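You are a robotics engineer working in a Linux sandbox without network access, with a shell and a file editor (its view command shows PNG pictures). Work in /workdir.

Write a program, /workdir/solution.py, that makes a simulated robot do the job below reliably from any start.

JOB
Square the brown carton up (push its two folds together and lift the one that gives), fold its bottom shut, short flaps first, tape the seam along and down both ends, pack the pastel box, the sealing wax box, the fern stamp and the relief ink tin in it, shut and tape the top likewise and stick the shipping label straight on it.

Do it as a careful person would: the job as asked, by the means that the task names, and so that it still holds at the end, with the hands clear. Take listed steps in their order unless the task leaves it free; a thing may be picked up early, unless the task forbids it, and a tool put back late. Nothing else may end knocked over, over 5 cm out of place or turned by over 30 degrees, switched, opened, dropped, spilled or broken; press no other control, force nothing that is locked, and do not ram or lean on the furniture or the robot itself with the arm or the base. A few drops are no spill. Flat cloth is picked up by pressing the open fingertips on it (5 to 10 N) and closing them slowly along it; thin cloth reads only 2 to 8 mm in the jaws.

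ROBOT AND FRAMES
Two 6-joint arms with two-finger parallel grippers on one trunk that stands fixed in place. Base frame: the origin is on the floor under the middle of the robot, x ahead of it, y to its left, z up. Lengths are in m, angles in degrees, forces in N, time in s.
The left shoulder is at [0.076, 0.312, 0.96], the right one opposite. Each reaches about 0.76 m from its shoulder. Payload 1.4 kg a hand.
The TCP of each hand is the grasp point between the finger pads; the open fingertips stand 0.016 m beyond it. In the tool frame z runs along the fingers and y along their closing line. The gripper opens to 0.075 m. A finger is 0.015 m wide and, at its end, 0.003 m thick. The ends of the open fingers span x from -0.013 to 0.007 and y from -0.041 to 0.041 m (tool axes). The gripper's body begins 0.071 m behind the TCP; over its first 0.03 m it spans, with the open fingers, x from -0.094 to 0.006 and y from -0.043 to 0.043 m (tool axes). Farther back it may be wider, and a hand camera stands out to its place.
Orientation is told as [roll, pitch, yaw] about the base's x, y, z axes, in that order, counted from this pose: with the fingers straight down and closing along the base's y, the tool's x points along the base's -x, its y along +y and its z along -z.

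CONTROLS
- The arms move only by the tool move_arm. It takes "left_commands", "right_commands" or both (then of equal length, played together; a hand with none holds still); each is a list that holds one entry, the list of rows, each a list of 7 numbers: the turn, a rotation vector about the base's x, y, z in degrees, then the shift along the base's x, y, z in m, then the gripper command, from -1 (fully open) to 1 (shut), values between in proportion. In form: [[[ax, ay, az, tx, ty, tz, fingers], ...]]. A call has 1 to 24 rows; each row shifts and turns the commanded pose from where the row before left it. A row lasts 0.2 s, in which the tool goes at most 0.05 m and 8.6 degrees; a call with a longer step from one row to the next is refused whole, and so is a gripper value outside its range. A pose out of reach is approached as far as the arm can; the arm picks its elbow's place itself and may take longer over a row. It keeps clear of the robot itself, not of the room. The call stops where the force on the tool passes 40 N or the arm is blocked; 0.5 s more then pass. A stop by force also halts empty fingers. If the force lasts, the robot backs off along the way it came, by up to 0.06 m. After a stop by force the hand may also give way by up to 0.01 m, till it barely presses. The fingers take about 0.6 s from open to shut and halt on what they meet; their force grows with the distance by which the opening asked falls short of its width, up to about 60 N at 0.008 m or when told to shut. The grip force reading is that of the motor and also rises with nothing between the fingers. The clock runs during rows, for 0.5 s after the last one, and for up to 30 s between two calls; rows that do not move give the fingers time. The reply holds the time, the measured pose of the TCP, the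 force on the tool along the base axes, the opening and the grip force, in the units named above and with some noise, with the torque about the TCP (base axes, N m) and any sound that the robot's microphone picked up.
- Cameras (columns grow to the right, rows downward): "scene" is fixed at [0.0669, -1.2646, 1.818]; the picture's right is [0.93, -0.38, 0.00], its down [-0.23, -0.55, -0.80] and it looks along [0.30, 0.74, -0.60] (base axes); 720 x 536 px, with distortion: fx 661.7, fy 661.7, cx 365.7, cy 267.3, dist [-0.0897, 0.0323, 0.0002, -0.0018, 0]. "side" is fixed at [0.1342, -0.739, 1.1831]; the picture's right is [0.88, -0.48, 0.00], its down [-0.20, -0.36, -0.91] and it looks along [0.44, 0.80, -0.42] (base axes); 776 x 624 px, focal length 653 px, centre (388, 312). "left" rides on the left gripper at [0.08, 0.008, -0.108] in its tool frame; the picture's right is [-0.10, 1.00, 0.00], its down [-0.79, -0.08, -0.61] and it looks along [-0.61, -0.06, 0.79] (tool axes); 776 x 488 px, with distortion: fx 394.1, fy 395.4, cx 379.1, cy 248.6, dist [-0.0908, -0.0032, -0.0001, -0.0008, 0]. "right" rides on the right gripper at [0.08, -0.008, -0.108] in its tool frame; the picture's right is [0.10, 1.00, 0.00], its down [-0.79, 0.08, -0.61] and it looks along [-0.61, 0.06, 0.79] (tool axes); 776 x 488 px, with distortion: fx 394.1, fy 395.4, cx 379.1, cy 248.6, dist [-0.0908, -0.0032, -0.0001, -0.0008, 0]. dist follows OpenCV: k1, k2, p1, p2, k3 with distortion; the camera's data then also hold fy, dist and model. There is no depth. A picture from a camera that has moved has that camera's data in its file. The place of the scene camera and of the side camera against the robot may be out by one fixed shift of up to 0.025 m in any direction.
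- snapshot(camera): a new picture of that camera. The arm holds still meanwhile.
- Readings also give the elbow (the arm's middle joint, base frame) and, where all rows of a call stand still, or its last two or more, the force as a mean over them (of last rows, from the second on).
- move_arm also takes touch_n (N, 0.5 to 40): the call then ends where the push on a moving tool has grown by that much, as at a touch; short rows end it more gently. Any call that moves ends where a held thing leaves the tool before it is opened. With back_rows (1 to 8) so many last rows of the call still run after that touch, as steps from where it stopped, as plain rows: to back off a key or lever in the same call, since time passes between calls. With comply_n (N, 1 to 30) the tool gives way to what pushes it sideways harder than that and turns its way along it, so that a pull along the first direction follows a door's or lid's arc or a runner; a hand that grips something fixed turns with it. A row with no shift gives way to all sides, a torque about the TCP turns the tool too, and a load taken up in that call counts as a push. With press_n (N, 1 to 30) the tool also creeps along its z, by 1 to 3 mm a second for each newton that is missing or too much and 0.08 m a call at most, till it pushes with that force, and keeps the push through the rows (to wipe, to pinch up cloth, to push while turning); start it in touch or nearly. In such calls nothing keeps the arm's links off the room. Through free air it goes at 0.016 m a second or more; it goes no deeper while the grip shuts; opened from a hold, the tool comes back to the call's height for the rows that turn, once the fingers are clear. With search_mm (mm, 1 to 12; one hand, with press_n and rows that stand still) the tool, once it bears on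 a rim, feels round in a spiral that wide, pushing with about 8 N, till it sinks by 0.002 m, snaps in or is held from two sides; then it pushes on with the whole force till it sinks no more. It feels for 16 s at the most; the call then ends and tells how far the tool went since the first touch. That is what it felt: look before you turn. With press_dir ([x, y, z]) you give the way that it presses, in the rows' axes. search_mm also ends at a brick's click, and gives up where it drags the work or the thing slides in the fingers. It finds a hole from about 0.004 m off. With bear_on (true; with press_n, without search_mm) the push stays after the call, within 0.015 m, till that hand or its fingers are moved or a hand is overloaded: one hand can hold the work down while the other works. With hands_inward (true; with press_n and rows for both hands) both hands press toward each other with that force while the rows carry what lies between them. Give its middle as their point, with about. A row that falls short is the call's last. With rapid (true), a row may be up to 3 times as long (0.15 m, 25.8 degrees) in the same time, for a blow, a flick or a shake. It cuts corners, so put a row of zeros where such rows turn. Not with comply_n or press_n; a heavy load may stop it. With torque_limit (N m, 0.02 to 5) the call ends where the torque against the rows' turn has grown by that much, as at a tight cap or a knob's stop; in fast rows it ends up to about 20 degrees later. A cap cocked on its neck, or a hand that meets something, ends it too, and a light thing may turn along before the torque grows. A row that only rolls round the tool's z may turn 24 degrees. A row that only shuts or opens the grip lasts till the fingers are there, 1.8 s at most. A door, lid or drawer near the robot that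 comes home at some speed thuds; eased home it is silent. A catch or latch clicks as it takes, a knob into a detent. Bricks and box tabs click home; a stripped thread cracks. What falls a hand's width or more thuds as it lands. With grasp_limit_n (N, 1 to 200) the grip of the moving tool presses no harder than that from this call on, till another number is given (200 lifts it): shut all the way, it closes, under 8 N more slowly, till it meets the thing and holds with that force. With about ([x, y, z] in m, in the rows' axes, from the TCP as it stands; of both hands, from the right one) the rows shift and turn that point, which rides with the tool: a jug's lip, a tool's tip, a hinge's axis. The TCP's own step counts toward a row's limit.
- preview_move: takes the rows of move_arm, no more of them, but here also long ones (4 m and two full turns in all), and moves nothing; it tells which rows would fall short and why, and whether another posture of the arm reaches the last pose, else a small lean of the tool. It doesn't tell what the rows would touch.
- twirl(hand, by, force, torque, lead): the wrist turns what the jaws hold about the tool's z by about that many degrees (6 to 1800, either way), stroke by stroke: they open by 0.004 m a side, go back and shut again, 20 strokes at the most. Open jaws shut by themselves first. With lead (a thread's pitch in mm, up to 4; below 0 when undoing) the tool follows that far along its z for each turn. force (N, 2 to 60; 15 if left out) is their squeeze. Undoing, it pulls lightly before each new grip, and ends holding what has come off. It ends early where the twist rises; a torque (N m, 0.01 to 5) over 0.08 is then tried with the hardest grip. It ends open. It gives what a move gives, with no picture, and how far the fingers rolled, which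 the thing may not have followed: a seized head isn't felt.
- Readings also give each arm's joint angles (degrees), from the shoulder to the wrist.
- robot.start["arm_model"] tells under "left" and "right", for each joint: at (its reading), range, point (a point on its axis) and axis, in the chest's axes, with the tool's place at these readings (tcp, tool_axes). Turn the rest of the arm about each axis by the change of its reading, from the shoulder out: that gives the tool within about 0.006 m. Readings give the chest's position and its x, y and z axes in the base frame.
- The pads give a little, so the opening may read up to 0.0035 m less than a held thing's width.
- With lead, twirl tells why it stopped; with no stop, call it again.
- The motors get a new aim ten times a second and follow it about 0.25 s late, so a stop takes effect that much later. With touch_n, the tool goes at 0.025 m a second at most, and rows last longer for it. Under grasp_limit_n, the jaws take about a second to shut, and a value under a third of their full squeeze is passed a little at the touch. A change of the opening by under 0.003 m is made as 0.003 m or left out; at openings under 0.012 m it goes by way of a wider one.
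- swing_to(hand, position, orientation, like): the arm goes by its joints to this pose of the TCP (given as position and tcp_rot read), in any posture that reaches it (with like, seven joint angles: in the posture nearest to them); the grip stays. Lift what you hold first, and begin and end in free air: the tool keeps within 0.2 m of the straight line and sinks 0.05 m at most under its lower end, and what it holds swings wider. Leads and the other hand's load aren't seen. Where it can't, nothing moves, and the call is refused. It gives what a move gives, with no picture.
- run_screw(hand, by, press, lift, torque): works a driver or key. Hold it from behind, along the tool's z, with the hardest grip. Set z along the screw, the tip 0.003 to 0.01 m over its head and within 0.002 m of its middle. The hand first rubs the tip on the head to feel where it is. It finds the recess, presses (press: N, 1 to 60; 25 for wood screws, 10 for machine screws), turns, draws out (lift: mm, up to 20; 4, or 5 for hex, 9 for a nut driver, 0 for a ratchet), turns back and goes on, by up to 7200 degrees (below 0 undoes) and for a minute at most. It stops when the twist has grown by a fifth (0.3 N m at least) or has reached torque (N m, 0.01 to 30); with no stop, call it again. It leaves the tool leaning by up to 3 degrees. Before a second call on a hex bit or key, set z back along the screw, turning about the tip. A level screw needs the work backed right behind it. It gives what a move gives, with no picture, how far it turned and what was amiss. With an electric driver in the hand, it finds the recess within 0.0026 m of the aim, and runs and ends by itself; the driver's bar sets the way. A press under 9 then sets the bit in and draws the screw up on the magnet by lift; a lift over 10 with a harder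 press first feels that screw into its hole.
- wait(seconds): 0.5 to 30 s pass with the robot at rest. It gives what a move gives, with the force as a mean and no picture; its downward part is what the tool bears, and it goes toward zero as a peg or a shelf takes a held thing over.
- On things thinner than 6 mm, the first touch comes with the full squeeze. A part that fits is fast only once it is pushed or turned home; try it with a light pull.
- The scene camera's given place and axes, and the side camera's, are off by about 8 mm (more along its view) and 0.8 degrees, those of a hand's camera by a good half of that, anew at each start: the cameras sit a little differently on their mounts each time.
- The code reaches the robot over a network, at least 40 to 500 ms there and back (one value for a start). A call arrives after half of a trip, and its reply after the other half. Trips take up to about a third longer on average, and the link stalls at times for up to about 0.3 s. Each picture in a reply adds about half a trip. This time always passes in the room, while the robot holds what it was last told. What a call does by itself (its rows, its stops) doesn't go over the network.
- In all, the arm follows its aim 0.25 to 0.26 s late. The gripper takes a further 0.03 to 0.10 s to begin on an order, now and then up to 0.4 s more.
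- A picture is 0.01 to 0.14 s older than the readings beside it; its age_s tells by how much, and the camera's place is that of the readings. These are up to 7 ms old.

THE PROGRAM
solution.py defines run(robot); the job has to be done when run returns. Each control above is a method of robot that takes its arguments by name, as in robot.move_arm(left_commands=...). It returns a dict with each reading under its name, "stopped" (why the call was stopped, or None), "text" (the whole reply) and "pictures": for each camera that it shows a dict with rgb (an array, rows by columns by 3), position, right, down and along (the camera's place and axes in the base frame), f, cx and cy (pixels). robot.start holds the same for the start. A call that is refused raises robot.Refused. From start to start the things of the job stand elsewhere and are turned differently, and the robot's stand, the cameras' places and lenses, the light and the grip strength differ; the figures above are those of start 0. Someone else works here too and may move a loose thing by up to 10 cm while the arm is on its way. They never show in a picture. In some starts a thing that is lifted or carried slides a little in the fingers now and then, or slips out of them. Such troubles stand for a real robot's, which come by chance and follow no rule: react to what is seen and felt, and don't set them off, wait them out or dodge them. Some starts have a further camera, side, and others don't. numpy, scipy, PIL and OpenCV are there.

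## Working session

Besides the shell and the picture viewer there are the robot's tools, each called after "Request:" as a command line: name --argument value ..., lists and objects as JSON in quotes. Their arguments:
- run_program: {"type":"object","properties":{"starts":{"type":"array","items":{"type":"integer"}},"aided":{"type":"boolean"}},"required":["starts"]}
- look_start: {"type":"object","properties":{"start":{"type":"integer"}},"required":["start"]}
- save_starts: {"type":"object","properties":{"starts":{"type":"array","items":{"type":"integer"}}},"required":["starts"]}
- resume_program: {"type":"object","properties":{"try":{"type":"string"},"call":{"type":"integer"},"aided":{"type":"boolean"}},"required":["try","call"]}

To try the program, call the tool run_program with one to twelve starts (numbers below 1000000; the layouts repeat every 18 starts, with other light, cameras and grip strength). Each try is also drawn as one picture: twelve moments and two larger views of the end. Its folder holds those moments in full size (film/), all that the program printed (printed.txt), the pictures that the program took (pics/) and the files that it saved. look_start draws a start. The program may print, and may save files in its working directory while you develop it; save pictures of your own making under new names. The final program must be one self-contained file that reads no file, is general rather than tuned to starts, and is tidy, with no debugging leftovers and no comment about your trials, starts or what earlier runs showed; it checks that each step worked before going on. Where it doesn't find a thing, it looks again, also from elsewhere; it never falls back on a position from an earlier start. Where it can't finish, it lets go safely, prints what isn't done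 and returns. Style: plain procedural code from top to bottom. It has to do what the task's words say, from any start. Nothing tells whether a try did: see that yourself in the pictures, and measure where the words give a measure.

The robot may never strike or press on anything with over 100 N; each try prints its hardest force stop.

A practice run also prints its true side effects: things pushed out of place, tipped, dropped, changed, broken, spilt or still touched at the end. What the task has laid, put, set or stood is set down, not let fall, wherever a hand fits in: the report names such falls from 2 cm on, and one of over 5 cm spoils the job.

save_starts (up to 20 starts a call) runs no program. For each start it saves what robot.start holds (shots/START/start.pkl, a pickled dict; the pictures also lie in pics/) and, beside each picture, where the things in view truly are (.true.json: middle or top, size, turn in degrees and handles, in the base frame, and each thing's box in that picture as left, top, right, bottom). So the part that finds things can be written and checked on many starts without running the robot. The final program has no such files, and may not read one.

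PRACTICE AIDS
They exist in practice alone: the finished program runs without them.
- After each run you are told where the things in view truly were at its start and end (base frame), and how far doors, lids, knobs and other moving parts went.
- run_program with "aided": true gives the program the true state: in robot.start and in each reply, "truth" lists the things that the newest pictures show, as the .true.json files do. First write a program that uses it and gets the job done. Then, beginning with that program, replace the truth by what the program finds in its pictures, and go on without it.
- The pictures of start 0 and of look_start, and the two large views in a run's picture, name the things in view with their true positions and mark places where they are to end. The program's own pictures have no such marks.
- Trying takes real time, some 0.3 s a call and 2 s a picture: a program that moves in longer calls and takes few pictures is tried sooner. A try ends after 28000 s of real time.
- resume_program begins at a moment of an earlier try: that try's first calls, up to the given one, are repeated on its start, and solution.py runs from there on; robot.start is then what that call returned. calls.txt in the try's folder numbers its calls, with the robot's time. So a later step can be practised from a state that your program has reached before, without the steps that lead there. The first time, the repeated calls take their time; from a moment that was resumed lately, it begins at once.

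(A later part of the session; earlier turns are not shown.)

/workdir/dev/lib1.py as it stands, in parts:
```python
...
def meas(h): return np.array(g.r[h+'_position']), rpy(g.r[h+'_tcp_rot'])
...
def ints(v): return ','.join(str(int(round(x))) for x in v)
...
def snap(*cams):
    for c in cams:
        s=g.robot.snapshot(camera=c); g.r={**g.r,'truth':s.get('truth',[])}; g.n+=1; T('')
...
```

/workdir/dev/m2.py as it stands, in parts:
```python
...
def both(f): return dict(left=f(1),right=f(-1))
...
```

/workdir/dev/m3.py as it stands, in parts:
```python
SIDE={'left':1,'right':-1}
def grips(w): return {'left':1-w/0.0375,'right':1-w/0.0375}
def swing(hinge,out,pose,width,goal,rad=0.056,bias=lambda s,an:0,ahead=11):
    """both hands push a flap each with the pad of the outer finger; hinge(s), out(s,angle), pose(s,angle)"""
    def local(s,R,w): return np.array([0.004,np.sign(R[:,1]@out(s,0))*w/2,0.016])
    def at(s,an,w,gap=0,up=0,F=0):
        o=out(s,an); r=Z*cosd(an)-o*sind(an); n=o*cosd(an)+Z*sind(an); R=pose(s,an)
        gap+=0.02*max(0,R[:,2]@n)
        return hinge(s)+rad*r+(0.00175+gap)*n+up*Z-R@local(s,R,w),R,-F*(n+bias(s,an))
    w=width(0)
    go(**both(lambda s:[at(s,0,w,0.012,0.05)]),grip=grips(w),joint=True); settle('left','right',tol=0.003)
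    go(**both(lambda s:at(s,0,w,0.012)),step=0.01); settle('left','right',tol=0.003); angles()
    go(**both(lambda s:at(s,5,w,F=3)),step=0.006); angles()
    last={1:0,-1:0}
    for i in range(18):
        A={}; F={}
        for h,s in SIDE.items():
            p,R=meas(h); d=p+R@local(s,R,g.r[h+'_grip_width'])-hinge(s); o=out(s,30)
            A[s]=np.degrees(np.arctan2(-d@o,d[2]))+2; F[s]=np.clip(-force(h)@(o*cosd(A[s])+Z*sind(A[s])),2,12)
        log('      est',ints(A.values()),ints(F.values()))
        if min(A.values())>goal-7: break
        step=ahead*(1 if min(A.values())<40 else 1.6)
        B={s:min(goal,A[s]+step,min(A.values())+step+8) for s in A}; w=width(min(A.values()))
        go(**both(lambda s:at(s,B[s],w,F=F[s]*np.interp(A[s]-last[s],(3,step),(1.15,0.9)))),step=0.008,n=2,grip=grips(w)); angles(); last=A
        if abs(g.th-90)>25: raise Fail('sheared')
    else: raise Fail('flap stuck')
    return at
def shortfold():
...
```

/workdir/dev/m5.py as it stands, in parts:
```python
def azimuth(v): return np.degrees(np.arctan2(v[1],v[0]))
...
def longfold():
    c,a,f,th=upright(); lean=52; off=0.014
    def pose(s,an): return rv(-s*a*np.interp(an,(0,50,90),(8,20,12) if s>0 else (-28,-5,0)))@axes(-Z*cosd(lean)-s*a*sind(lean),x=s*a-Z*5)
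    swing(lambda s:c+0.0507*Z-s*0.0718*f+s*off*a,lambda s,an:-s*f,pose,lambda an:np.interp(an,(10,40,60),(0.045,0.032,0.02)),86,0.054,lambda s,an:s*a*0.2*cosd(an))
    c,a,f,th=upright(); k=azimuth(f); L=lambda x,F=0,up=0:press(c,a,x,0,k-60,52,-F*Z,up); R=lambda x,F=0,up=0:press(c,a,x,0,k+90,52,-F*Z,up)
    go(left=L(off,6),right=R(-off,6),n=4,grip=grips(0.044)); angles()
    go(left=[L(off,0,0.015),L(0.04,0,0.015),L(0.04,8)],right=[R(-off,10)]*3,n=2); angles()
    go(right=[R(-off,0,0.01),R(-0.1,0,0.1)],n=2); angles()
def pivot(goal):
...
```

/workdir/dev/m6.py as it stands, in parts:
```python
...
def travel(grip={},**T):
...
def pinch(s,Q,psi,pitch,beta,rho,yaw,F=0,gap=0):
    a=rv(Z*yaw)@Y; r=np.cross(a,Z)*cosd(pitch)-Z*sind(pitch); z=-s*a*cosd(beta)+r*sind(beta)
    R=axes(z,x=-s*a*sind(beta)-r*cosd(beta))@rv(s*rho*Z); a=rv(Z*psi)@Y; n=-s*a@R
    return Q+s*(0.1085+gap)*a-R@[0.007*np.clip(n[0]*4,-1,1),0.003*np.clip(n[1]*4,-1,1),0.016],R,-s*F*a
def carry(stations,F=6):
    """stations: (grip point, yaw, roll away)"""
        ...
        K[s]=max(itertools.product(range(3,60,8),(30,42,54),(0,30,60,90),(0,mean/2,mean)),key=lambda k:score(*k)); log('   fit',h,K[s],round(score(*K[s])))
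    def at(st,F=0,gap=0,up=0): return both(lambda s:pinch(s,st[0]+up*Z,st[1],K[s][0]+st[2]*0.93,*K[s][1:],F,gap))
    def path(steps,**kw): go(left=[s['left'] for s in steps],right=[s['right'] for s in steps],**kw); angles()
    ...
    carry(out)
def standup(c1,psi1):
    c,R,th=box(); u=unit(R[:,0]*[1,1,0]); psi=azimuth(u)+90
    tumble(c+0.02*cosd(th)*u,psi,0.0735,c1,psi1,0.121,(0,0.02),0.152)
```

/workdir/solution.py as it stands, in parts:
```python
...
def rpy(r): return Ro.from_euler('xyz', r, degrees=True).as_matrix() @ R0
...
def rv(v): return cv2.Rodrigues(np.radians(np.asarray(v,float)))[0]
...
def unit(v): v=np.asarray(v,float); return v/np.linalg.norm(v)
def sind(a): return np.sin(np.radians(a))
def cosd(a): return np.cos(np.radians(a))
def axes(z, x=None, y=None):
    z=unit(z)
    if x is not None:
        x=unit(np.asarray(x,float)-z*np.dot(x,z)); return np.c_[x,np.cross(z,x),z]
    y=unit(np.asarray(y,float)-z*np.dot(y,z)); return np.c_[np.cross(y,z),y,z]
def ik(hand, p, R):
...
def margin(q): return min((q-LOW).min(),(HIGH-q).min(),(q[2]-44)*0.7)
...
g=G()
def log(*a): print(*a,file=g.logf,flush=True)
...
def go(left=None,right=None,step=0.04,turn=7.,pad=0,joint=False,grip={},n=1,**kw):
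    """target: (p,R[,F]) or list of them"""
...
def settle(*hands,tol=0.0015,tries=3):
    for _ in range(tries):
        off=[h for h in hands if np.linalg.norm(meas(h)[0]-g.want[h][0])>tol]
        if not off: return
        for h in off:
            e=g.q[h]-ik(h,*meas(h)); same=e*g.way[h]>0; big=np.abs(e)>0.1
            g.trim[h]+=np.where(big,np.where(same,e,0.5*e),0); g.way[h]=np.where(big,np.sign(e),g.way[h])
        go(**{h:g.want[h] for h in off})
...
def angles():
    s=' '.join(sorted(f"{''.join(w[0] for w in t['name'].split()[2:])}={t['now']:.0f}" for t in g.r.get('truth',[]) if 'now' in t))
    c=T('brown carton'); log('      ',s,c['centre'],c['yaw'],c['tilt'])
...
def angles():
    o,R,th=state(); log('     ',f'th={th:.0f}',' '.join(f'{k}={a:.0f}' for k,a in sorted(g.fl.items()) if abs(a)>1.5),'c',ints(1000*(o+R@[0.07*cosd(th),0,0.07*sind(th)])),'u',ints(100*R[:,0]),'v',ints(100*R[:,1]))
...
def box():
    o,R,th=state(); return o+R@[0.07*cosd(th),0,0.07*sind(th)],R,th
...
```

Request:
resume_program --try "017_start0" --call 27 --aided true

```text
start 0: the program ran to its end; ended at 89 s after 14 calls; force stops 0; side effects: none; picture: runs/045_start0/film.png
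truly, at the start (base frame, m): brown carton middle [0.54, -0.063, 0.722], turned -111.0 degrees; pastel box middle [0.405, 0.252, 0.731], turned -26.0 degrees; brown carton inside top [0.498, -0.047, 0.793], turned -111.0 degrees; sealing wax box middle [0.414, 0.148, 0.73], turned -4.0 degrees; fern stamp middle [0.572, 0.229, 0.732], turned -149.0 degrees; relief ink tin middle [0.535, 0.124, 0.737], turned 62.0 degrees; shipping label middle [0.703, 0.185, 0.795], turned -78.0 degrees; brown carton back bottom flap middle [0.409, -0.163, 0.731], turned to 0.0 degrees (shut 90.0, open 0.0); brown carton front bottom flap middle [0.459, -0.032, 0.722], turned to 0.0 degrees (shut 90.0, open 0.0); brown carton right bottom flap middle [0.4, -0.197, 0.724], turned to -0.0 degrees (shut 90.0, open 0.0); brown carton left bottom flap middle [0.476, -0.001, 0.728], turned to 0.0 degrees (shut 90.0, open 0.0); brown carton back wall middle [0.489, -0.194, 0.731], turned to 178.0 degrees (shut 90.0, open 0.0); brown carton right wall middle [0.477, -0.227, 0.724], turned to 2.0 degrees (shut 90.0, open 0.0); brown carton left wall middle [0.553, -0.031, 0.728], turned to 2.0 degrees (shut 90.0, open 0.0); brown carton back top flap middle [0.57, -0.225, 0.731], turned to 0.0 degrees (shut 90.0, open 0.0); brown carton right top flap middle [0.554, -0.256, 0.724], turned to -0.0 degrees (shut 90.0, open 0.0)
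truly, at the end (base frame, m): brown carton middle [0.548, -0.069, 0.722], turned -106.0 degrees; pastel box middle [0.405, 0.252, 0.731], turned -26.0 degrees; brown carton inside top [0.505, -0.056, 0.793], turned -106.0 degrees; sealing wax box middle [0.414, 0.148, 0.73], turned -4.0 degrees; fern stamp middle [0.572, 0.229, 0.732], turned -149.0 degrees; shipping label middle [0.703, 0.185, 0.795], turned -78.0 degrees; brown carton left bottom flap middle [0.487, 0.019, 0.782], turned to 0.2 degrees (shut 90.0, open 0.0); brown carton right wall middle [0.507, -0.209, 0.78], turned to 55.6 degrees (shut 90.0, open 0.0); brown carton right top flap middle [0.587, -0.232, 0.78], turned to -0.0 degrees (shut 90.0, open 0.0); brown carton left wall middle [0.566, -0.004, 0.783], turned to 55.6 degrees (shut 90.0, open 0.0); brown carton back wall middle [0.526, -0.144, 0.841], turned to 124.4 degrees (shut 90.0, open 0.0); brown carton right bottom flap middle [0.428, -0.185, 0.781], turned to 1.4 degrees (shut 90.0, open 0.0); brown carton back top flap middle [0.609, -0.168, 0.841], turned to 0.0 degrees (shut 90.0, open 0.0); brown carton back bottom flap middle [0.443, -0.121, 0.841], turned to -0.5 degrees (shut 90.0, open 0.0); brown carton front bottom flap middle [0.465, -0.045, 0.722], turned to 0.2 degrees (shut 90.0, open 0.0); red tape gun middle [0.587, -0.409, 0.749], turned 7.0 degrees
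truly, parts that move: brown carton back bottom flap turns from 90 (shut) to 0 (open) degrees: 0 at the start, -0.9 to 0 on the way, -0.5 at the end; brown carton front bottom flap turns from 90 (shut) to 0 (open) degrees: 0 at the start, -0.1 to 0.2 on the way, 0.2 at the end; brown carton right bottom flap turns from 90 (shut) to 0 (open) degrees: -0 at the start, -0 to 1.5 on the way, 1.4 at the end; brown carton left bottom flap turns from 90 (shut) to 0 (open) degrees: 0 at the start, 0 to 0.2 on the way, 0.2 at the end; brown carton back wall turns from 90 (shut) to 0 (open) degrees: 178 at the start, 90.4 to 178 on the way, 124.4 at the end; brown carton right wall turns from 90 (shut) to 0 (open) degrees: 2 at the start, 2 to 89.6 on the way, 55.6 at the end; brown carton left wall turns from 90 (shut) to 0 (open) degrees: 2 at the start, 2 to 89.6 on the way, 55.6 at the end; brown carton back top flap turns from 90 (shut) to 0 (open) degrees: 0 at the start, 0 to 0 on the way, 0 at the end
```

```bash
cd /workdir && dev/r
```

```text
/workdir/runs/045_start0
resumed /workdir/runs/017_start0/hist.pkl 55.4 55.4 fit left (19, 30, 30, (-3.06072733011651)) 31 fit right (19, 42, 0, (-6.12145466023302)) 30 travel left 4 (20, 20) tra
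t67.0 L e-1,0,1/1 F0,0,-1 R e-2,-1,1/0 F1,1,0
t68.2 L e-1,2,-2/0 F1,-1,-1 R e-2,0,-1/0 F1,1,0 th=83 c 546,-74,793 psi=-22 up=0
t70.5 L e-10,-6,-5/2 F-2,-4,0 R e-1,4,2/1 F2,4,-1 c 547,-75,794 psi=-22 up=-0
t72.3 L e-10,-6,-7/2 F-2,-4,0 R e-5,6,-1/1 F1,4,0 c 541,-84,802 psi=-21 up=-0
t74.5 L e-21,-22,0/5 F0,0,1 R e-6,15,7/3 F0,0,0 th=83 c 535,-108,793 psi=-16 up=0
t77.4 L e-12,-17,7/3 F0,0,0 R e-7,19,6/4 F0,0,0 th=83 c 535,-108,793 psi=-16 up=0
t79.7 L e-5,-14,8/2 F-1,0,0 R e-6,20,9/4 F0,0,-1 th=69 c 531,-124,789 psi=-16 up=-0
t81.1 L e-5,-11,7/2 F0,0,0 R e-5,17,22/4 F1,2,-3 th=65 c 529,-129,787 psi=-16 up=0
t82.3 L e-7,-11,4/2 F0,-1,0 R e-5,16,17/4 F1,2,-3 th=56 c 533,-121,782 psi=-16 up=0
t84.0 L e-3,-13,6/2 F-1,0,0 R e-5,16,13/4 F1,2,-2 th=49 c 535,-114,777 psi=-16 up=-0
t86.7 L e-3,1,-1/1 F1,0,0 R e1,1,3/0 F0,0,-1 th=46 c 534,-115,775 psi=-16 up=0
t88.0 L e-4,1,-1/1 F1,0,0 R e1,-2,0/0 F0,0,-1 th=55 c 537,-107,781 psi=-16 up=0
```

```bash
cd /workdir && python3 - <<'E'
m=open('dev/m6.py').read()
m=m[:m.index('def standup')]+'''def standup(c1,psi1,dry=None):
    c,R,th=box() if dry is None else dry; u=unit(R[:,0]*[1,1,0]); psi0=np.degrees(np.arctan2(u[0],-u[1]))
    def at(k,lift=0,back=0):
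        u=rv(Z*(psi0+(psi1-psi0)*min(1,1.5*k)))@-Y; R=rv(-u*90*k)@np.c_[u,np.cross(Z,u),Z]
        m=c+(c1-c)*k; m[2]=0.72+0.122*sind(90*k)+0.0735*cosd(90*k)+lift
        slack=s0*max(0,1-k*4)-s1*max(0,k*4-3); Rt=rv(-X*slack)@axes(Y*cosd(a)+X*sind(a),y=Z)
        return m+R@(np.array([0.07*cosd(th)+x,-0.122+0.016,0.0718])-back*(Y+0.7*X)),R@Rt
    C=[]
    for a,x,s0,s1 in itertools.product((30,40,50,60,70),(-0.085,-0.06,-0.03,0),(0,6,12),(0,6,12)):
        C.append((min(10,*[margin(ik('left',*p)) for p in (at(0,0,0.055),at(0),at(0.5,0.012),at(0.75,0.012),at(1,0.012),at(1,0,0.05))])-0.2*(s0+s1)-abs(a-40)*0.02+10*x,a,x,s0,s1))
    if dry: return max(C)
    log(max(C)); _,a,x,s0,s1=max(C)
    travel(right=(np.array([0.34,-0.34,0.98]),rpy([0,-20,0])),grip={'right':1})
    travel(left=at(0,0,0.055),grip={'left':-0.3}); settle('left',tol=0.003)
    go(left=at(0),step=0.015); angles()
    go(grip={'left':1},n=4); angles()
    if g.r['left_grip_width']<0.0003: log('empty?')
    for ks in ((0.1,0.2,0.33),(0.5,0.66),(0.8,0.9,1)):
        go(left=[at(k,0.012) for k in ks],step=0.025,turn=6); angles()
    go(left=at(1,-0.002),step=0.005); angles()
    go(grip={'left':-0.3},n=4); angles()
    go(left=at(1,0,0.05)); angles()
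'''
open('dev/m6.py','w').write(m)
E
dev/b e28; cat > /tmp/r5.py <<'E'
exec(open('/workdir/solution.py').read())
for c,p0 in (((0.546,-0.074),-22),((0.5,-0.1),0),((0.5,-0.2),0),((0.42,-0.12),0)):
  R=rv(Z*(p0-90))
  for c1 in ((0.465,-0.05),(0.465,-0.13),(0.465,-0.2),(0.40,-0.13),(0.40,-0.2)):
    print(c,p0,c1,[np.round(standup(np.array([*c1,0]),p,(np.array([*c,0.793]),R,83)),2) for p in (0,12)])
E
python3 /tmp/r5.py
```

```text
(0.546, -0.074) -22 (0.465, -0.05) [array([ 6.76, 70.  ,  0.  , 12.  ,  0.  ]), array([ 6.76, 70.  ,  0.  , 12.  ,  0.  ])]
(0.546, -0.074) -22 (0.465, -0.13) [array([ 5.5 , 70.  , -0.03, 12.  ,  6.  ]), array([ 6.76, 70.  ,  0.  , 12.  ,  0.  ])]
(0.546, -0.074) -22 (0.465, -0.2) [array([ 2.  , 70.  , -0.06,  6.  , 12.  ]), array([ 6.35, 60.  , -0.08, 12.  ,  0.  ])]
(0.546, -0.074) -22 (0.4, -0.13) [array([ 6.76, 70.  ,  0.  , 12.  ,  0.  ]), array([ 6.76, 70.  ,  0.  , 12.  ,  0.  ])]
(0.546, -0.074) -22 (0.4, -0.2) [array([ 6.7 , 70.  , -0.03, 12.  ,  0.  ]), array([ 6.76, 70.  ,  0.  , 12.  ,  0.  ])]
(0.5, -0.1) 0 (0.465, -0.05) [array([-5.21, 50.  ,  0.  , 12.  , 12.  ]), array([-1.27, 30.  , -0.06, 12.  , 12.  ])]
(0.5, -0.1) 0 (0.465, -0.13) [array([-10.85,  60.  ,   0.  ,  12.  ,  12.  ]), array([-8.45, 60.  ,  0.  , 12.  ,  0.  ])]
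(0.5, -0.1) 0 (0.465, -0.2) [array([-18.94,  70.  ,  -0.03,  12.  ,   6.  ]), array([-12.37,  70.  ,   0.  ,  12.  ,   0.  ])]
(0.5, -0.1) 0 (0.4, -0.13) [array([-3.76, 40.  , -0.03, 12.  , 12.  ]), array([-0.84, 40.  ,  0.  , 12.  , 12.  ])]
(0.5, -0.1) 0 (0.4, -0.2) [array([-9.65, 60.  ,  0.  , 12.  ,  6.  ]), array([-6.94, 50.  ,  0.  , 12.  , 12.  ])]
(0.5, -0.2) 0 (0.465, -0.05) [array([ 4.8, 60. ,  0. , 12. , 12. ]), array([ 7.2, 60. ,  0. , 12. ,  0. ])]
(0.5, -0.2) 0 (0.465, -0.13) [array([ 1.58, 70.  ,  0.  , 12.  , 12.  ]), array([ 4.8, 60. ,  0. , 12. , 12. ])]
(0.5, -0.2) 0 (0.465, -0.2) [array([-6.69, 70.  , -0.03, 12.  , 12.  ]), array([ 0.61, 70.  ,  0.  , 12.  , 12.  ])]
(0.5, -0.2) 0 (0.4, -0.13) [array([ 7.2, 60. ,  0. , 12. ,  0. ]), array([ 7.57, 50.  ,  0.  ,  6.  ,  0.  ])]
(0.5, -0.2) 0 (0.4, -0.2) [array([ 3.61, 70.  ,  0.  , 12.  ,  0.  ]), array([ 6., 60.,  0., 12.,  6.])]
(0.42, -0.12) 0 (0.465, -0.05) [array([-5.82, 50.  ,  0.  , 12.  , 12.  ]), array([-0.71, 30.  , -0.06, 12.  , 12.  ])]
(0.42, -0.12) 0 (0.465, -0.13) [array([-14.05,  60.  ,   0.  ,  12.  ,  12.  ]), array([-8.8, 50. ,  0. , 12. , 12. ])]
(0.42, -0.12) 0 (0.465, -0.2) [array([-21.17,  40.  ,   0.  ,   0.  ,   0.  ]), array([-18.12,  70.  ,   0.  ,  12.  ,   0.  ])]
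(0.42, -0.12) 0 (0.4, -0.13) [array([-1.87, 30.  , -0.08, 12.  , 12.  ]), array([ 2.58, 30.  , -0.06, 12.  , 12.  ])]
(0.42, -0.12) 0 (0.4, -0.2) [array([-12.54,  50.  ,  -0.03,  12.  ,  12.  ]), array([-6.94, 50.  ,  0.  , 12.  , 12.  ])]
```

```bash
cd /workdir && python3 - <<'E'
m=open('dev/m6.py').read()
m=m.replace("def standup(c1,psi1,dry=None)","def flapstand(c1,psi1,dry=None)")
i=m.index("    def at(st,F=0"); j=m.index("def flapstand")
m=m[:i]+'''    sink={1:0,-1:0}
    def at(st,F=0,gap=0,up=0): return both(lambda s:pinch(s,st[0]+up*Z,st[1],K[s][0]+st[2]*0.93,*K[s][1:],F,gap-sink[s]))
    def path(steps,**kw): go(left=[s['left'] for s in steps],right=[s['right'] for s in steps],**kw); angles()
    def feel(psi):
        for h,s in SIDE.items(): sink[s]+=(g.want[h][0]-meas(h)[0])@rv(Z*psi)@Y*s
        log('      sink',ints(1000*np.array(list(sink.values()))))
    travel(**at(stations[0],0,0.025,0.03),grip=grips(0)); path([at(stations[0],0,0.012)]); settle('left','right',tol=0.003)
    for d in (0.002,-0.004,-0.008,-0.008):
        path([at(stations[0],0,d)],step=0.004); e=sum((meas(h)[0]-g.want[h][0])@rv(Z*psi0)@Y*s for h,s in SIDE.items())
        if d<-0.005 and e>0.008: break
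    feel(psi0); path([at(stations[0],3)],n=3); feel(psi0); path([at(stations[0],F)],n=5)
    for a,b in zip(stations,stations[1:]):
        k=int(max(abs(b[2]-a[2])/8,abs(b[1]-a[1])/8,1))
        path([at([u+(v-u)*x for u,v in zip(a,b)],F) for x in np.arange(1,k+1)/k],step=0.012,turn=4)
    path([at(b,F,0,-0.008)],n=3); path([at(b),at(b,0,0.012)],n=4); path([at(b,0,0.025,0.02)])
def tumble(c,psi,h0,c1,psi1,h1,q,top):
    """q: grip point (away, up) from the middle; h0,h1: height of the middle before and after"""
    out=[]
    for k,gam,h in ((0,0,h0),(0,0,h0+0.03),(0.2,15,top),(0.5,45,top+0.005),(0.8,75,top),(1,90,h1+0.02),(1,90,h1)):
        p=psi+(psi1-psi)*k; a=rv(Z*p)@Y; m=c+(c1-c)*k; m[2]=0.72+h
        out.append((m+rv(a*gam)@(q[0]*np.cross(a,Z)+q[1]*Z),p,gam))
    carry(out,9)
def standup(c1,psi1):
    c,R,th=box(); u=unit(R[:,0]*[1,1,0]); psi=azimuth(u)+90
    tumble(c+0.01*cosd(th)*u,psi,0.0735,c1,psi1,0.121,(0,0.01),0.158)
'''+m[j:]
open('dev/m6.py','w').write(m)
E
dev/b e28 017_start0 27
```

```text
   fit left (19, 30, 30, np.float64(-3.06072733011651)) 32
   fit right (19, 42, 30, np.float64(-6.12145466023302)) 27
   WARN ('right', array([-15.,  67.,  50.,  86.,  45.,  47.]))
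 calls 19
```

Request:
resume_program --try "017_start0" --call 27 --aided true

```text
start 0: the program ran to its end; ended at 99 s after 20 calls; force stops 0; side effects: none; picture: runs/046_start0/film.png
truly, at the start (base frame, m): brown carton middle [0.54, -0.063, 0.722], turned -111.0 degrees; pastel box middle [0.405, 0.252, 0.731], turned -26.0 degrees; brown carton inside top [0.498, -0.047, 0.793], turned -111.0 degrees; sealing wax box middle [0.414, 0.148, 0.73], turned -4.0 degrees; fern stamp middle [0.572, 0.229, 0.732], turned -149.0 degrees; relief ink tin middle [0.535, 0.124, 0.737], turned 62.0 degrees; shipping label middle [0.703, 0.185, 0.795], turned -78.0 degrees; brown carton back bottom flap middle [0.409, -0.163, 0.731], turned to 0.0 degrees (shut 90.0, open 0.0); brown carton front bottom flap middle [0.459, -0.032, 0.722], turned to 0.0 degrees (shut 90.0, open 0.0); brown carton right bottom flap middle [0.4, -0.197, 0.724], turned to -0.0 degrees (shut 90.0, open 0.0); brown carton left bottom flap middle [0.476, -0.001, 0.728], turned to 0.0 degrees (shut 90.0, open 0.0); brown carton back wall middle [0.489, -0.194, 0.731], turned to 178.0 degrees (shut 90.0, open 0.0); brown carton right wall middle [0.477, -0.227, 0.724], turned to 2.0 degrees (shut 90.0, open 0.0); brown carton left wall middle [0.553, -0.031, 0.728], turned to 2.0 degrees (shut 90.0, open 0.0); brown carton back top flap middle [0.57, -0.225, 0.731], turned to 0.0 degrees (shut 90.0, open 0.0); brown carton right top flap middle [0.554, -0.256, 0.724], turned to -0.0 degrees (shut 90.0, open 0.0)
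truly, at the end (base frame, m): brown carton middle [0.499, -0.092, 0.722], turned -118.0 degrees; pastel box middle [0.405, 0.252, 0.731], turned -26.0 degrees; brown carton inside top [0.459, -0.071, 0.793], turned -118.0 degrees; sealing wax box middle [0.414, 0.148, 0.73], turned -4.0 degrees; fern stamp middle [0.572, 0.229, 0.732], turned -149.0 degrees; relief ink tin middle [0.535, 0.124, 0.737], turned 62.0 degrees; shipping label middle [0.703, 0.185, 0.795], turned -78.0 degrees; brown carton left bottom flap middle [0.457, 0.005, 0.782], turned to 0.9 degrees (shut 90.0, open 0.0); brown carton right top flap middle [0.503, -0.26, 0.78], turned to -0.2 degrees (shut 90.0, open 0.0); brown carton back top flap middle [0.538, -0.202, 0.84], turned to 1.6 degrees (shut 90.0, open 0.0); brown carton right wall middle [0.43, -0.221, 0.78], turned to 55.5 degrees (shut 90.0, open 0.0); brown carton back wall middle [0.462, -0.162, 0.841], turned to 124.5 degrees (shut 90.0, open 0.0); brown carton left wall middle [0.53, -0.033, 0.783], turned to 55.5 degrees (shut 90.0, open 0.0); brown carton front bottom flap middle [0.422, -0.052, 0.723], turned to 1.2 degrees (shut 90.0, open 0.0); brown carton back bottom flap middle [0.385, -0.122, 0.84], turned to 1.5 degrees (shut 90.0, open 0.0); brown carton right bottom flap middle [0.358, -0.182, 0.781], turned to 1.1 degrees (shut 90.0, open 0.0)
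truly, parts that move: brown carton back bottom flap turns from 90 (shut) to 0 (open) degrees: 0 at the start, -0.9 to 4.7 on the way, 1.5 at the end; brown carton front bottom flap turns from 90 (shut) to 0 (open) degrees: 0 at the start, -0.1 to 1.3 on the way, 1.2 at the end; brown carton right bottom flap turns from 90 (shut) to 0 (open) degrees: -0 at the start, -0 to 1.5 on the way, 1.1 at the end; brown carton left bottom flap turns from 90 (shut) to 0 (open) degrees: 0 at the start, 0 to 0.9 on the way, 0.9 at the end; brown carton back wall turns from 90 (shut) to 0 (open) degrees: 178 at the start, 74.3 to 178 on the way, 124.5 at the end; brown carton right wall turns from 90 (shut) to 0 (open) degrees: 2 at the start, 2 to 105.7 on the way, 55.5 at the end; brown carton left wall turns from 90 (shut) to 0 (open) degrees: 2 at the start, 2 to 105.7 on the way, 55.5 at the end; brown carton back top flap turns from 90 (shut) to 0 (open) degrees: 0 at the start, 0 to 5.9 on the way, 1.6 at the end
```

```bash
cd /workdir && dev/r
```

```text
/workdir/runs/046_start0
resumed /workdir/runs/017_start0/hist.pkl 55.4 55.4 fit left (19, 30, 30, (-3.06072733011651)) 32 fit right (19, 42, 30, (-6.12145466023302)) 27 travel left 4 (20, 20) tr
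t67.7 L e-2,0,2/1 F0,0,-1 R e-3,-1,0/0 F1,1,-1
t68.9 L e-2,2,-2/0 F1,-1,0 R e-2,-1,-2/0 F1,1,0 th=83 c 546,-74,793 psi=-22 up=0
t70.1 L e-2,-2,0/0 F0,0,0 R e0,1,0/0 F1,1,-1
t71.7 L e-1,-2,1/0 F0,0,0 R e1,1,0/0 F0,0,0 th=83 c 546,-74,793 psi=-22 up=0
t73.1 L e0,-1,-1/0 F0,-1,0 R e1,0,-1/0 F1,1,0 th=83 c 548,-72,793 psi=-22 up=-0
t74.3 L e4,3,-1/1 F0,-1,0 R e0,-2,0/1 F2,2,0 th=84 c 548,-70,793 psi=-22 up=-0
t75.5 L e4,3,-1/1 F0,-2,0 R e0,-2,0/1 F2,2,0 th=84 c 548,-70,793 psi=-22 up=-0 sink -4,-2
t77.1 L e-7,-8,0/2 F-1,-1,0 R e-1,6,1/1 F0,0,1 th=84 c 545,-71,794 psi=-23 up=0 sink 6,4
t79.1 L e-8,-6,-1/2 F-2,-8,0 R e1,3,3/1 F4,8,0 th=104 c 545,-76,794 psi=-21 up=-0
t80.7 L e-13,-6,-14/3 F-2,-8,1 R e2,2,8/2 F3,8,-1 th=106 c 543,-77,819 psi=-20 up=0
t83.0 L e-33,-36,0/7 F-1,2,1 R e-7,20,8/5 F0,1,-1 th=83 c 492,-121,793 psi=-37 up=-0
t85.8 L e-23,-27,7/6 F0,0,0 R e-11,28,10/6 F0,0,0 th=83 c 492,-121,793 psi=-37 up=-0
t88.7 L e-10,-21,11/4 F-1,0,0 R e-10,28,11/6 F0,0,0 th=83 c 492,-121,793 psi=-38 up=-0
t90.7 L e-4,-21,22/5 F0,0,-1 R e-8,27,19/5 F0,1,-1 th=76 bt=6 c 485,-124,792 psi=-35 up=0
t92.2 L e-5,-23,40/8 F0,1,-4 R e-7,24,36/5 F2,3,-4 th=74 bb=5 bt=6 c 485,-126,792 psi=-35 up=-2
t93.8 L e-6,-25,47/9 F1,0,-5 R e-7,22,43/6 F2,4,-5 th=73 bb=5 bt=6 c 484,-127,791 psi=-35 up=-2
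t96.4 L e-1,-1,11/1 F0,0,-1 R e0,0,2/1 F0,0,-1 th=46 c 476,-135,774 psi=-28 up=-0 WARN ('right', array([-15., 67., 50., 86., 45., 47.]))
t97.7 L e-3,1,0/1 F0,0,-1 R e-1,-1,-1/0 F0,0,0 th=55 c 480,-128,781 psi=-28 up=0
```

```bash
cd /workdir
cat > dev/e28.py <<'E'
def main():
    flapstand(np.array([0.465,-0.13,0]),10)
    shortfold(); longfold(); pivot(50); snap('side')
E
sed -i 's/    go(\*\*both(lambda s:\[at(s,0,w,0.012,0.05)\]),grip=grips(w),joint=True); settle/    travel(**both(lambda s:at(s,0,w,0.012,0.05)),grip=grips(w)); settle/' dev/m3.py; sed -i 's/    go(right=\[R(0,0,0.04,0.12),R(0,0,0.025)\],grip={.right.:1},joint=True)/    travel(right=R(0,0,0.025),grip={"right":1})/' dev/m5.py; dev/b e28 017_start0 27
```

```text
   WARN ('left', array([ 35.,  63.,  13., 102., 133., 107.]))
FAIL reach
 calls 11
```

Request:
resume_program --try "017_start0" --call 27 --aided true

```text
start 0: the program ran to its end; ended at 155 s after 43 calls; force stops 0; side effects: order carton back bottom is still touched; order carton front bottom is still touched; picture: runs/047_start0/film.png
truly, at the start (base frame, m): brown carton middle [0.54, -0.063, 0.722], turned -111.0 degrees; pastel box middle [0.405, 0.252, 0.731], turned -26.0 degrees; brown carton inside top [0.498, -0.047, 0.793], turned -111.0 degrees; sealing wax box middle [0.414, 0.148, 0.73], turned -4.0 degrees; fern stamp middle [0.572, 0.229, 0.732], turned -149.0 degrees; relief ink tin middle [0.535, 0.124, 0.737], turned 62.0 degrees; shipping label middle [0.703, 0.185, 0.795], turned -78.0 degrees; brown carton back bottom flap middle [0.409, -0.163, 0.731], turned to 0.0 degrees (shut 90.0, open 0.0); brown carton front bottom flap middle [0.459, -0.032, 0.722], turned to 0.0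 degrees (shut 90.0, open 0.0); brown carton right bottom flap middle [0.4, -0.197, 0.724], turned to -0.0 degrees (shut 90.0, open 0.0); brown carton left bottom flap middle [0.476, -0.001, 0.728], turned to 0.0 degrees (shut 90.0, open 0.0); brown carton back wall middle [0.489, -0.194, 0.731], turned to 178.0 degrees (shut 90.0, open 0.0); brown carton right wall middle [0.477, -0.227, 0.724], turned to 2.0 degrees (shut 90.0, open 0.0); brown carton left wall middle [0.553, -0.031, 0.728], turned to 2.0 degrees (shut 90.0, open 0.0); brown carton back top flap middle [0.57, -0.225, 0.731], turned to 0.0 degrees (shut 90.0, open 0.0); brown carton right top flap middle [0.554, -0.256, 0.724], turned to -0.0 degrees (shut 90.0, open 0.0)
truly, at the end (base frame, m): brown carton middle [0.401, -0.113, 0.841], turned -92.0 degrees; pastel box middle [0.405, 0.252, 0.731], turned -26.0 degrees; brown carton inside top [0.472, -0.115, 0.886], turned -92.0 degrees; sealing wax box middle [0.414, 0.148, 0.73], turned -4.0 degrees; fern stamp middle [0.572, 0.229, 0.732], turned -149.0 degrees; shipping label middle [0.703, 0.185, 0.795], turned -78.0 degrees; brown carton back bottom flap middle [0.535, -0.115, 0.927], turned to 14.8 degrees (shut 90.0, open 0.0); brown carton front bottom flap middle [0.401, -0.113, 0.928], turned to 1.2 degrees (shut 90.0, open 0.0); brown carton right bottom flap middle [0.469, -0.186, 0.895], turned to 79.7 degrees (shut 90.0, open 0.0); brown carton left bottom flap middle [0.475, -0.043, 0.889], turned to 88.3 degrees (shut 90.0, open 0.0); brown carton back wall middle [0.544, -0.115, 0.841], turned to 89.1 degrees (shut 90.0, open 0.0); brown carton left wall middle [0.476, -0.007, 0.841], turned to 90.9 degrees (shut 90.0, open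 0.0); brown carton right wall middle [0.469, -0.221, 0.841], turned to 90.9 degrees (shut 90.0, open 0.0); brown carton front top flap middle [0.4, -0.113, 0.755], turned to -1.1 degrees (shut 90.0, open 0.0); brown carton back top flap middle [0.544, -0.115, 0.755], turned to 1.1 degrees (shut 90.0, open 0.0); brown carton left top flap middle [0.476, -0.007, 0.759], turned to 0.0 degrees (shut 90.0, open 0.0)
truly, parts that move: brown carton back bottom flap turns from 90 (shut) to 0 (open) degrees: 0 at the start, -5.9 to 24.5 on the way, 14.8 at the end; brown carton front bottom flap turns from 90 (shut) to 0 (open) degrees: 0 at the start, -5 to 13.2 on the way, 1.2 at the end; brown carton right bottom flap turns from 90 (shut) to 0 (open) degrees: -0 at the start, -0 to 132.2 on the way, 79.7 at the end; brown carton left bottom flap turns from 90 (shut) to 0 (open) degrees: 0 at the start, 0 to 146.5 on the way, 88.3 at the end; brown carton back wall turns from 90 (shut) to 0 (open) degrees: 178 at the start, 89.1 to 178 on the way, 89.1 at the end; brown carton right wall turns from 90 (shut) to 0 (open) degrees: 2 at the start, 2 to 90.9 on the way, 90.9 at the end; brown carton left wall turns from 90 (shut) to 0 (open) degrees: 2 at the start, 2 to 90.9 on the way, 90.9 at the end; brown carton back top flap turns from 90 (shut) to 0 (open) degrees: 0 at the start, 0 to 4 on the way, 1.1 at the end
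```

```bash
cd /workdir && dev/r | sed -E 's/ e[-0-9,]+\/[0-2] / /g' | cut -c1-130
```

```text
/workdir/runs/047_start0
resumed /workdir/runs/017_start0/hist.pkl 55.4 55.4(7.0, 70, 0, 12, 0) travel right 4 (0, 0)
t59.1 R F0,0,-3 travel left 4 (6, 0)
t63.0 L F0,1,1
t64.2 L F0,1,0
t66.3 L F0,0,0 th=82 c 553,-74,793 psi=-26 up=-0
t68.5 L e3,-5,19/6 F0,1,-3 th=79 bb=-6 c 554,-77,795 psi=-27 up=-4
t70.7 L F0,0,0 th=79 bb=-4 c 529,-85,838 psi=-10 up=-47
t73.0 L F-1,1,0 th=77 bb=-4 c 508,-97,861 psi=7 up=-81
t75.4 L F-1,1,1 th=69 c 467,-108,844 psi=9 
t77.0 L F0,0,0 th=69 c 469,-108,844 psi=9 
t79.6 L F0,0,0 th=69 c 468,-110,841 psi=10 
t81.0 L F0,0,0 th=69 c 469,-110,841 psi=10 travel left 4 (0, 6) travel right 30 (0, 6)
t85.4 L F-1,1,2 R F-1,0,1
t86.6 L F-2,1,3
t87.8 L F-1,1,2
t89.8 L F0,0,1 R F1,0,-1 th=69 c 468,-110,841 psi=10 
t91.5 L F0,-2,0 R F-1,2,1 th=70 lb=6 rb=7 c 469,-108,842 psi=11 est 12,12 2,2
t93.2 L F0,-2,0 R F-1,3,0 th=70 lb=7 rb=9 c 469,-108,841 psi=11 est 14,14 2,3
t94.5 L F1,-4,-2 R F-2,4,0 th=70 lb=8 rb=11 c 469,-108,841 psi=11 est 17,17 5,4
t96.0 L F2,-6,-4 R F-2,5,-1 th=70 lb=12 rb=14 c 469,-108,841 psi=11 est 20,20 7,5
t97.3 L F2,-8,-6 R F-1,6,-2 th=72 bb=-4 fb=-3 lb=19 rb=20 c 470,-111,841 psi=11 est 28,24 10,6
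t98.7 L F3,-8,-8 R F-2,6,-3 th=77 bb=-5 fb=-4 lb=28 rb=32 c 469,-117,841 psi=11 est 39,33 11,7
t100.2 L F2,-6,-9 R F-2,5,-3 th=82 bb=-4 fb=-5 lb=45 rb=42 c 469,-121,841 psi=10 est 53,41 11,6
t101.7 L F1,-4,-10 R F-2,3,-2 th=86 fb=-3 lb=70 rb=65 c 467,-122,841 psi=9 est 70,66 11,3
t103.5 L e-7,2,-21/3 F-2,1,-4 R F0,1,-3 th=87 bb=-4 lb=127 rb=81 c 467,-121,841 psi=8 est 109,83 5,3
t105.3 L e-11,4,-15/3 F0,2,-1 R F0,-2,-1 th=87 lb=141 rb=102 c 467,-117,841 psi=7 est 125,105 2,2
t107.2 L F1,2,0 R F0,-1,-2 th=87 lb=143 rb=117 c 466,-114,841 psi=6 est 131,120 2,2
t108.6 L F0,3,0 R F0,-2,-3 th=86 lb=146 rb=128 c 466,-113,841 psi=6 est 135,132 2,3
t110.1 L F0,4,0 R F0,-3,-3 th=86 lb=146 rb=132 c 466,-112,841 psi=6 est 136,136 3,4 th=86 lb=146 rb=132 c 467,-112,841 psi=6 
t132.9 L F0,0,1 R F-1,-1,2 th=87 c 466,-107,841 psi=3 
t135.1 L F0,0,1 R F1,1,-1 th=87 c 466,-107,841 psi=3 travel left 4 (0, 0) travel right 3 (0, 0)
t138.4 L F0,0,1 R F0,0,0
t139.7 L F0,0,0
t141.7 L F0,0,0 R F0,0,0 th=87 c 466,-107,841 psi=3 
t143.5 L F3,0,0 R F-2,1,-1 bb=8 fb=4 rb=80 c 464,-109,842 psi=2 est 3,6 3,2
t144.9 L F4,-1,-1 R F-4,0,0 bb=11 fb=6 rb=80 c 466,-110,843 psi=-1 est 8,12 4,4
t146.3 L F6,-1,-2 R F-4,0,-1 bb=16 fb=9 rb=80 c 467,-110,842 psi=-1 est 12,20 6,4
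t147.7 L F7,-1,-3 R F-5,0,0 bb=21 fb=12 rb=80 c 469,-111,841 psi=-2 est 18,25 8,5
t149.2 L F10,-4,-7 R F-7,0,-2 bb=22 fb=12 rb=80 c 470,-112,841 psi=-2 est 20,26 12,7
t151.1 L F14,-4,-10 R e12,-2,-2/3 F-9,0,-3 bb=23 bt=4 fb=13 ft=-3 rb=80 c 473,-112,841 psi=-2 est 25,25 12,9
t152.5 L e-7,-1,1/3 F14,-5,-11 R e12,-3,-3/3 F-11,1,-4 bb=24 bt=4 fb=13 ft=-3 rb=81 c 475,-112,841 psi=-3 est 27,26 12,11 TEXT ['s
t154.4 L e-21,-4,1/7 F-1,1,1 R e28,-2,3/8 F0,0,0FAIL stopped in row 2 (right hand): the arm was blocked (hand on something outside
```

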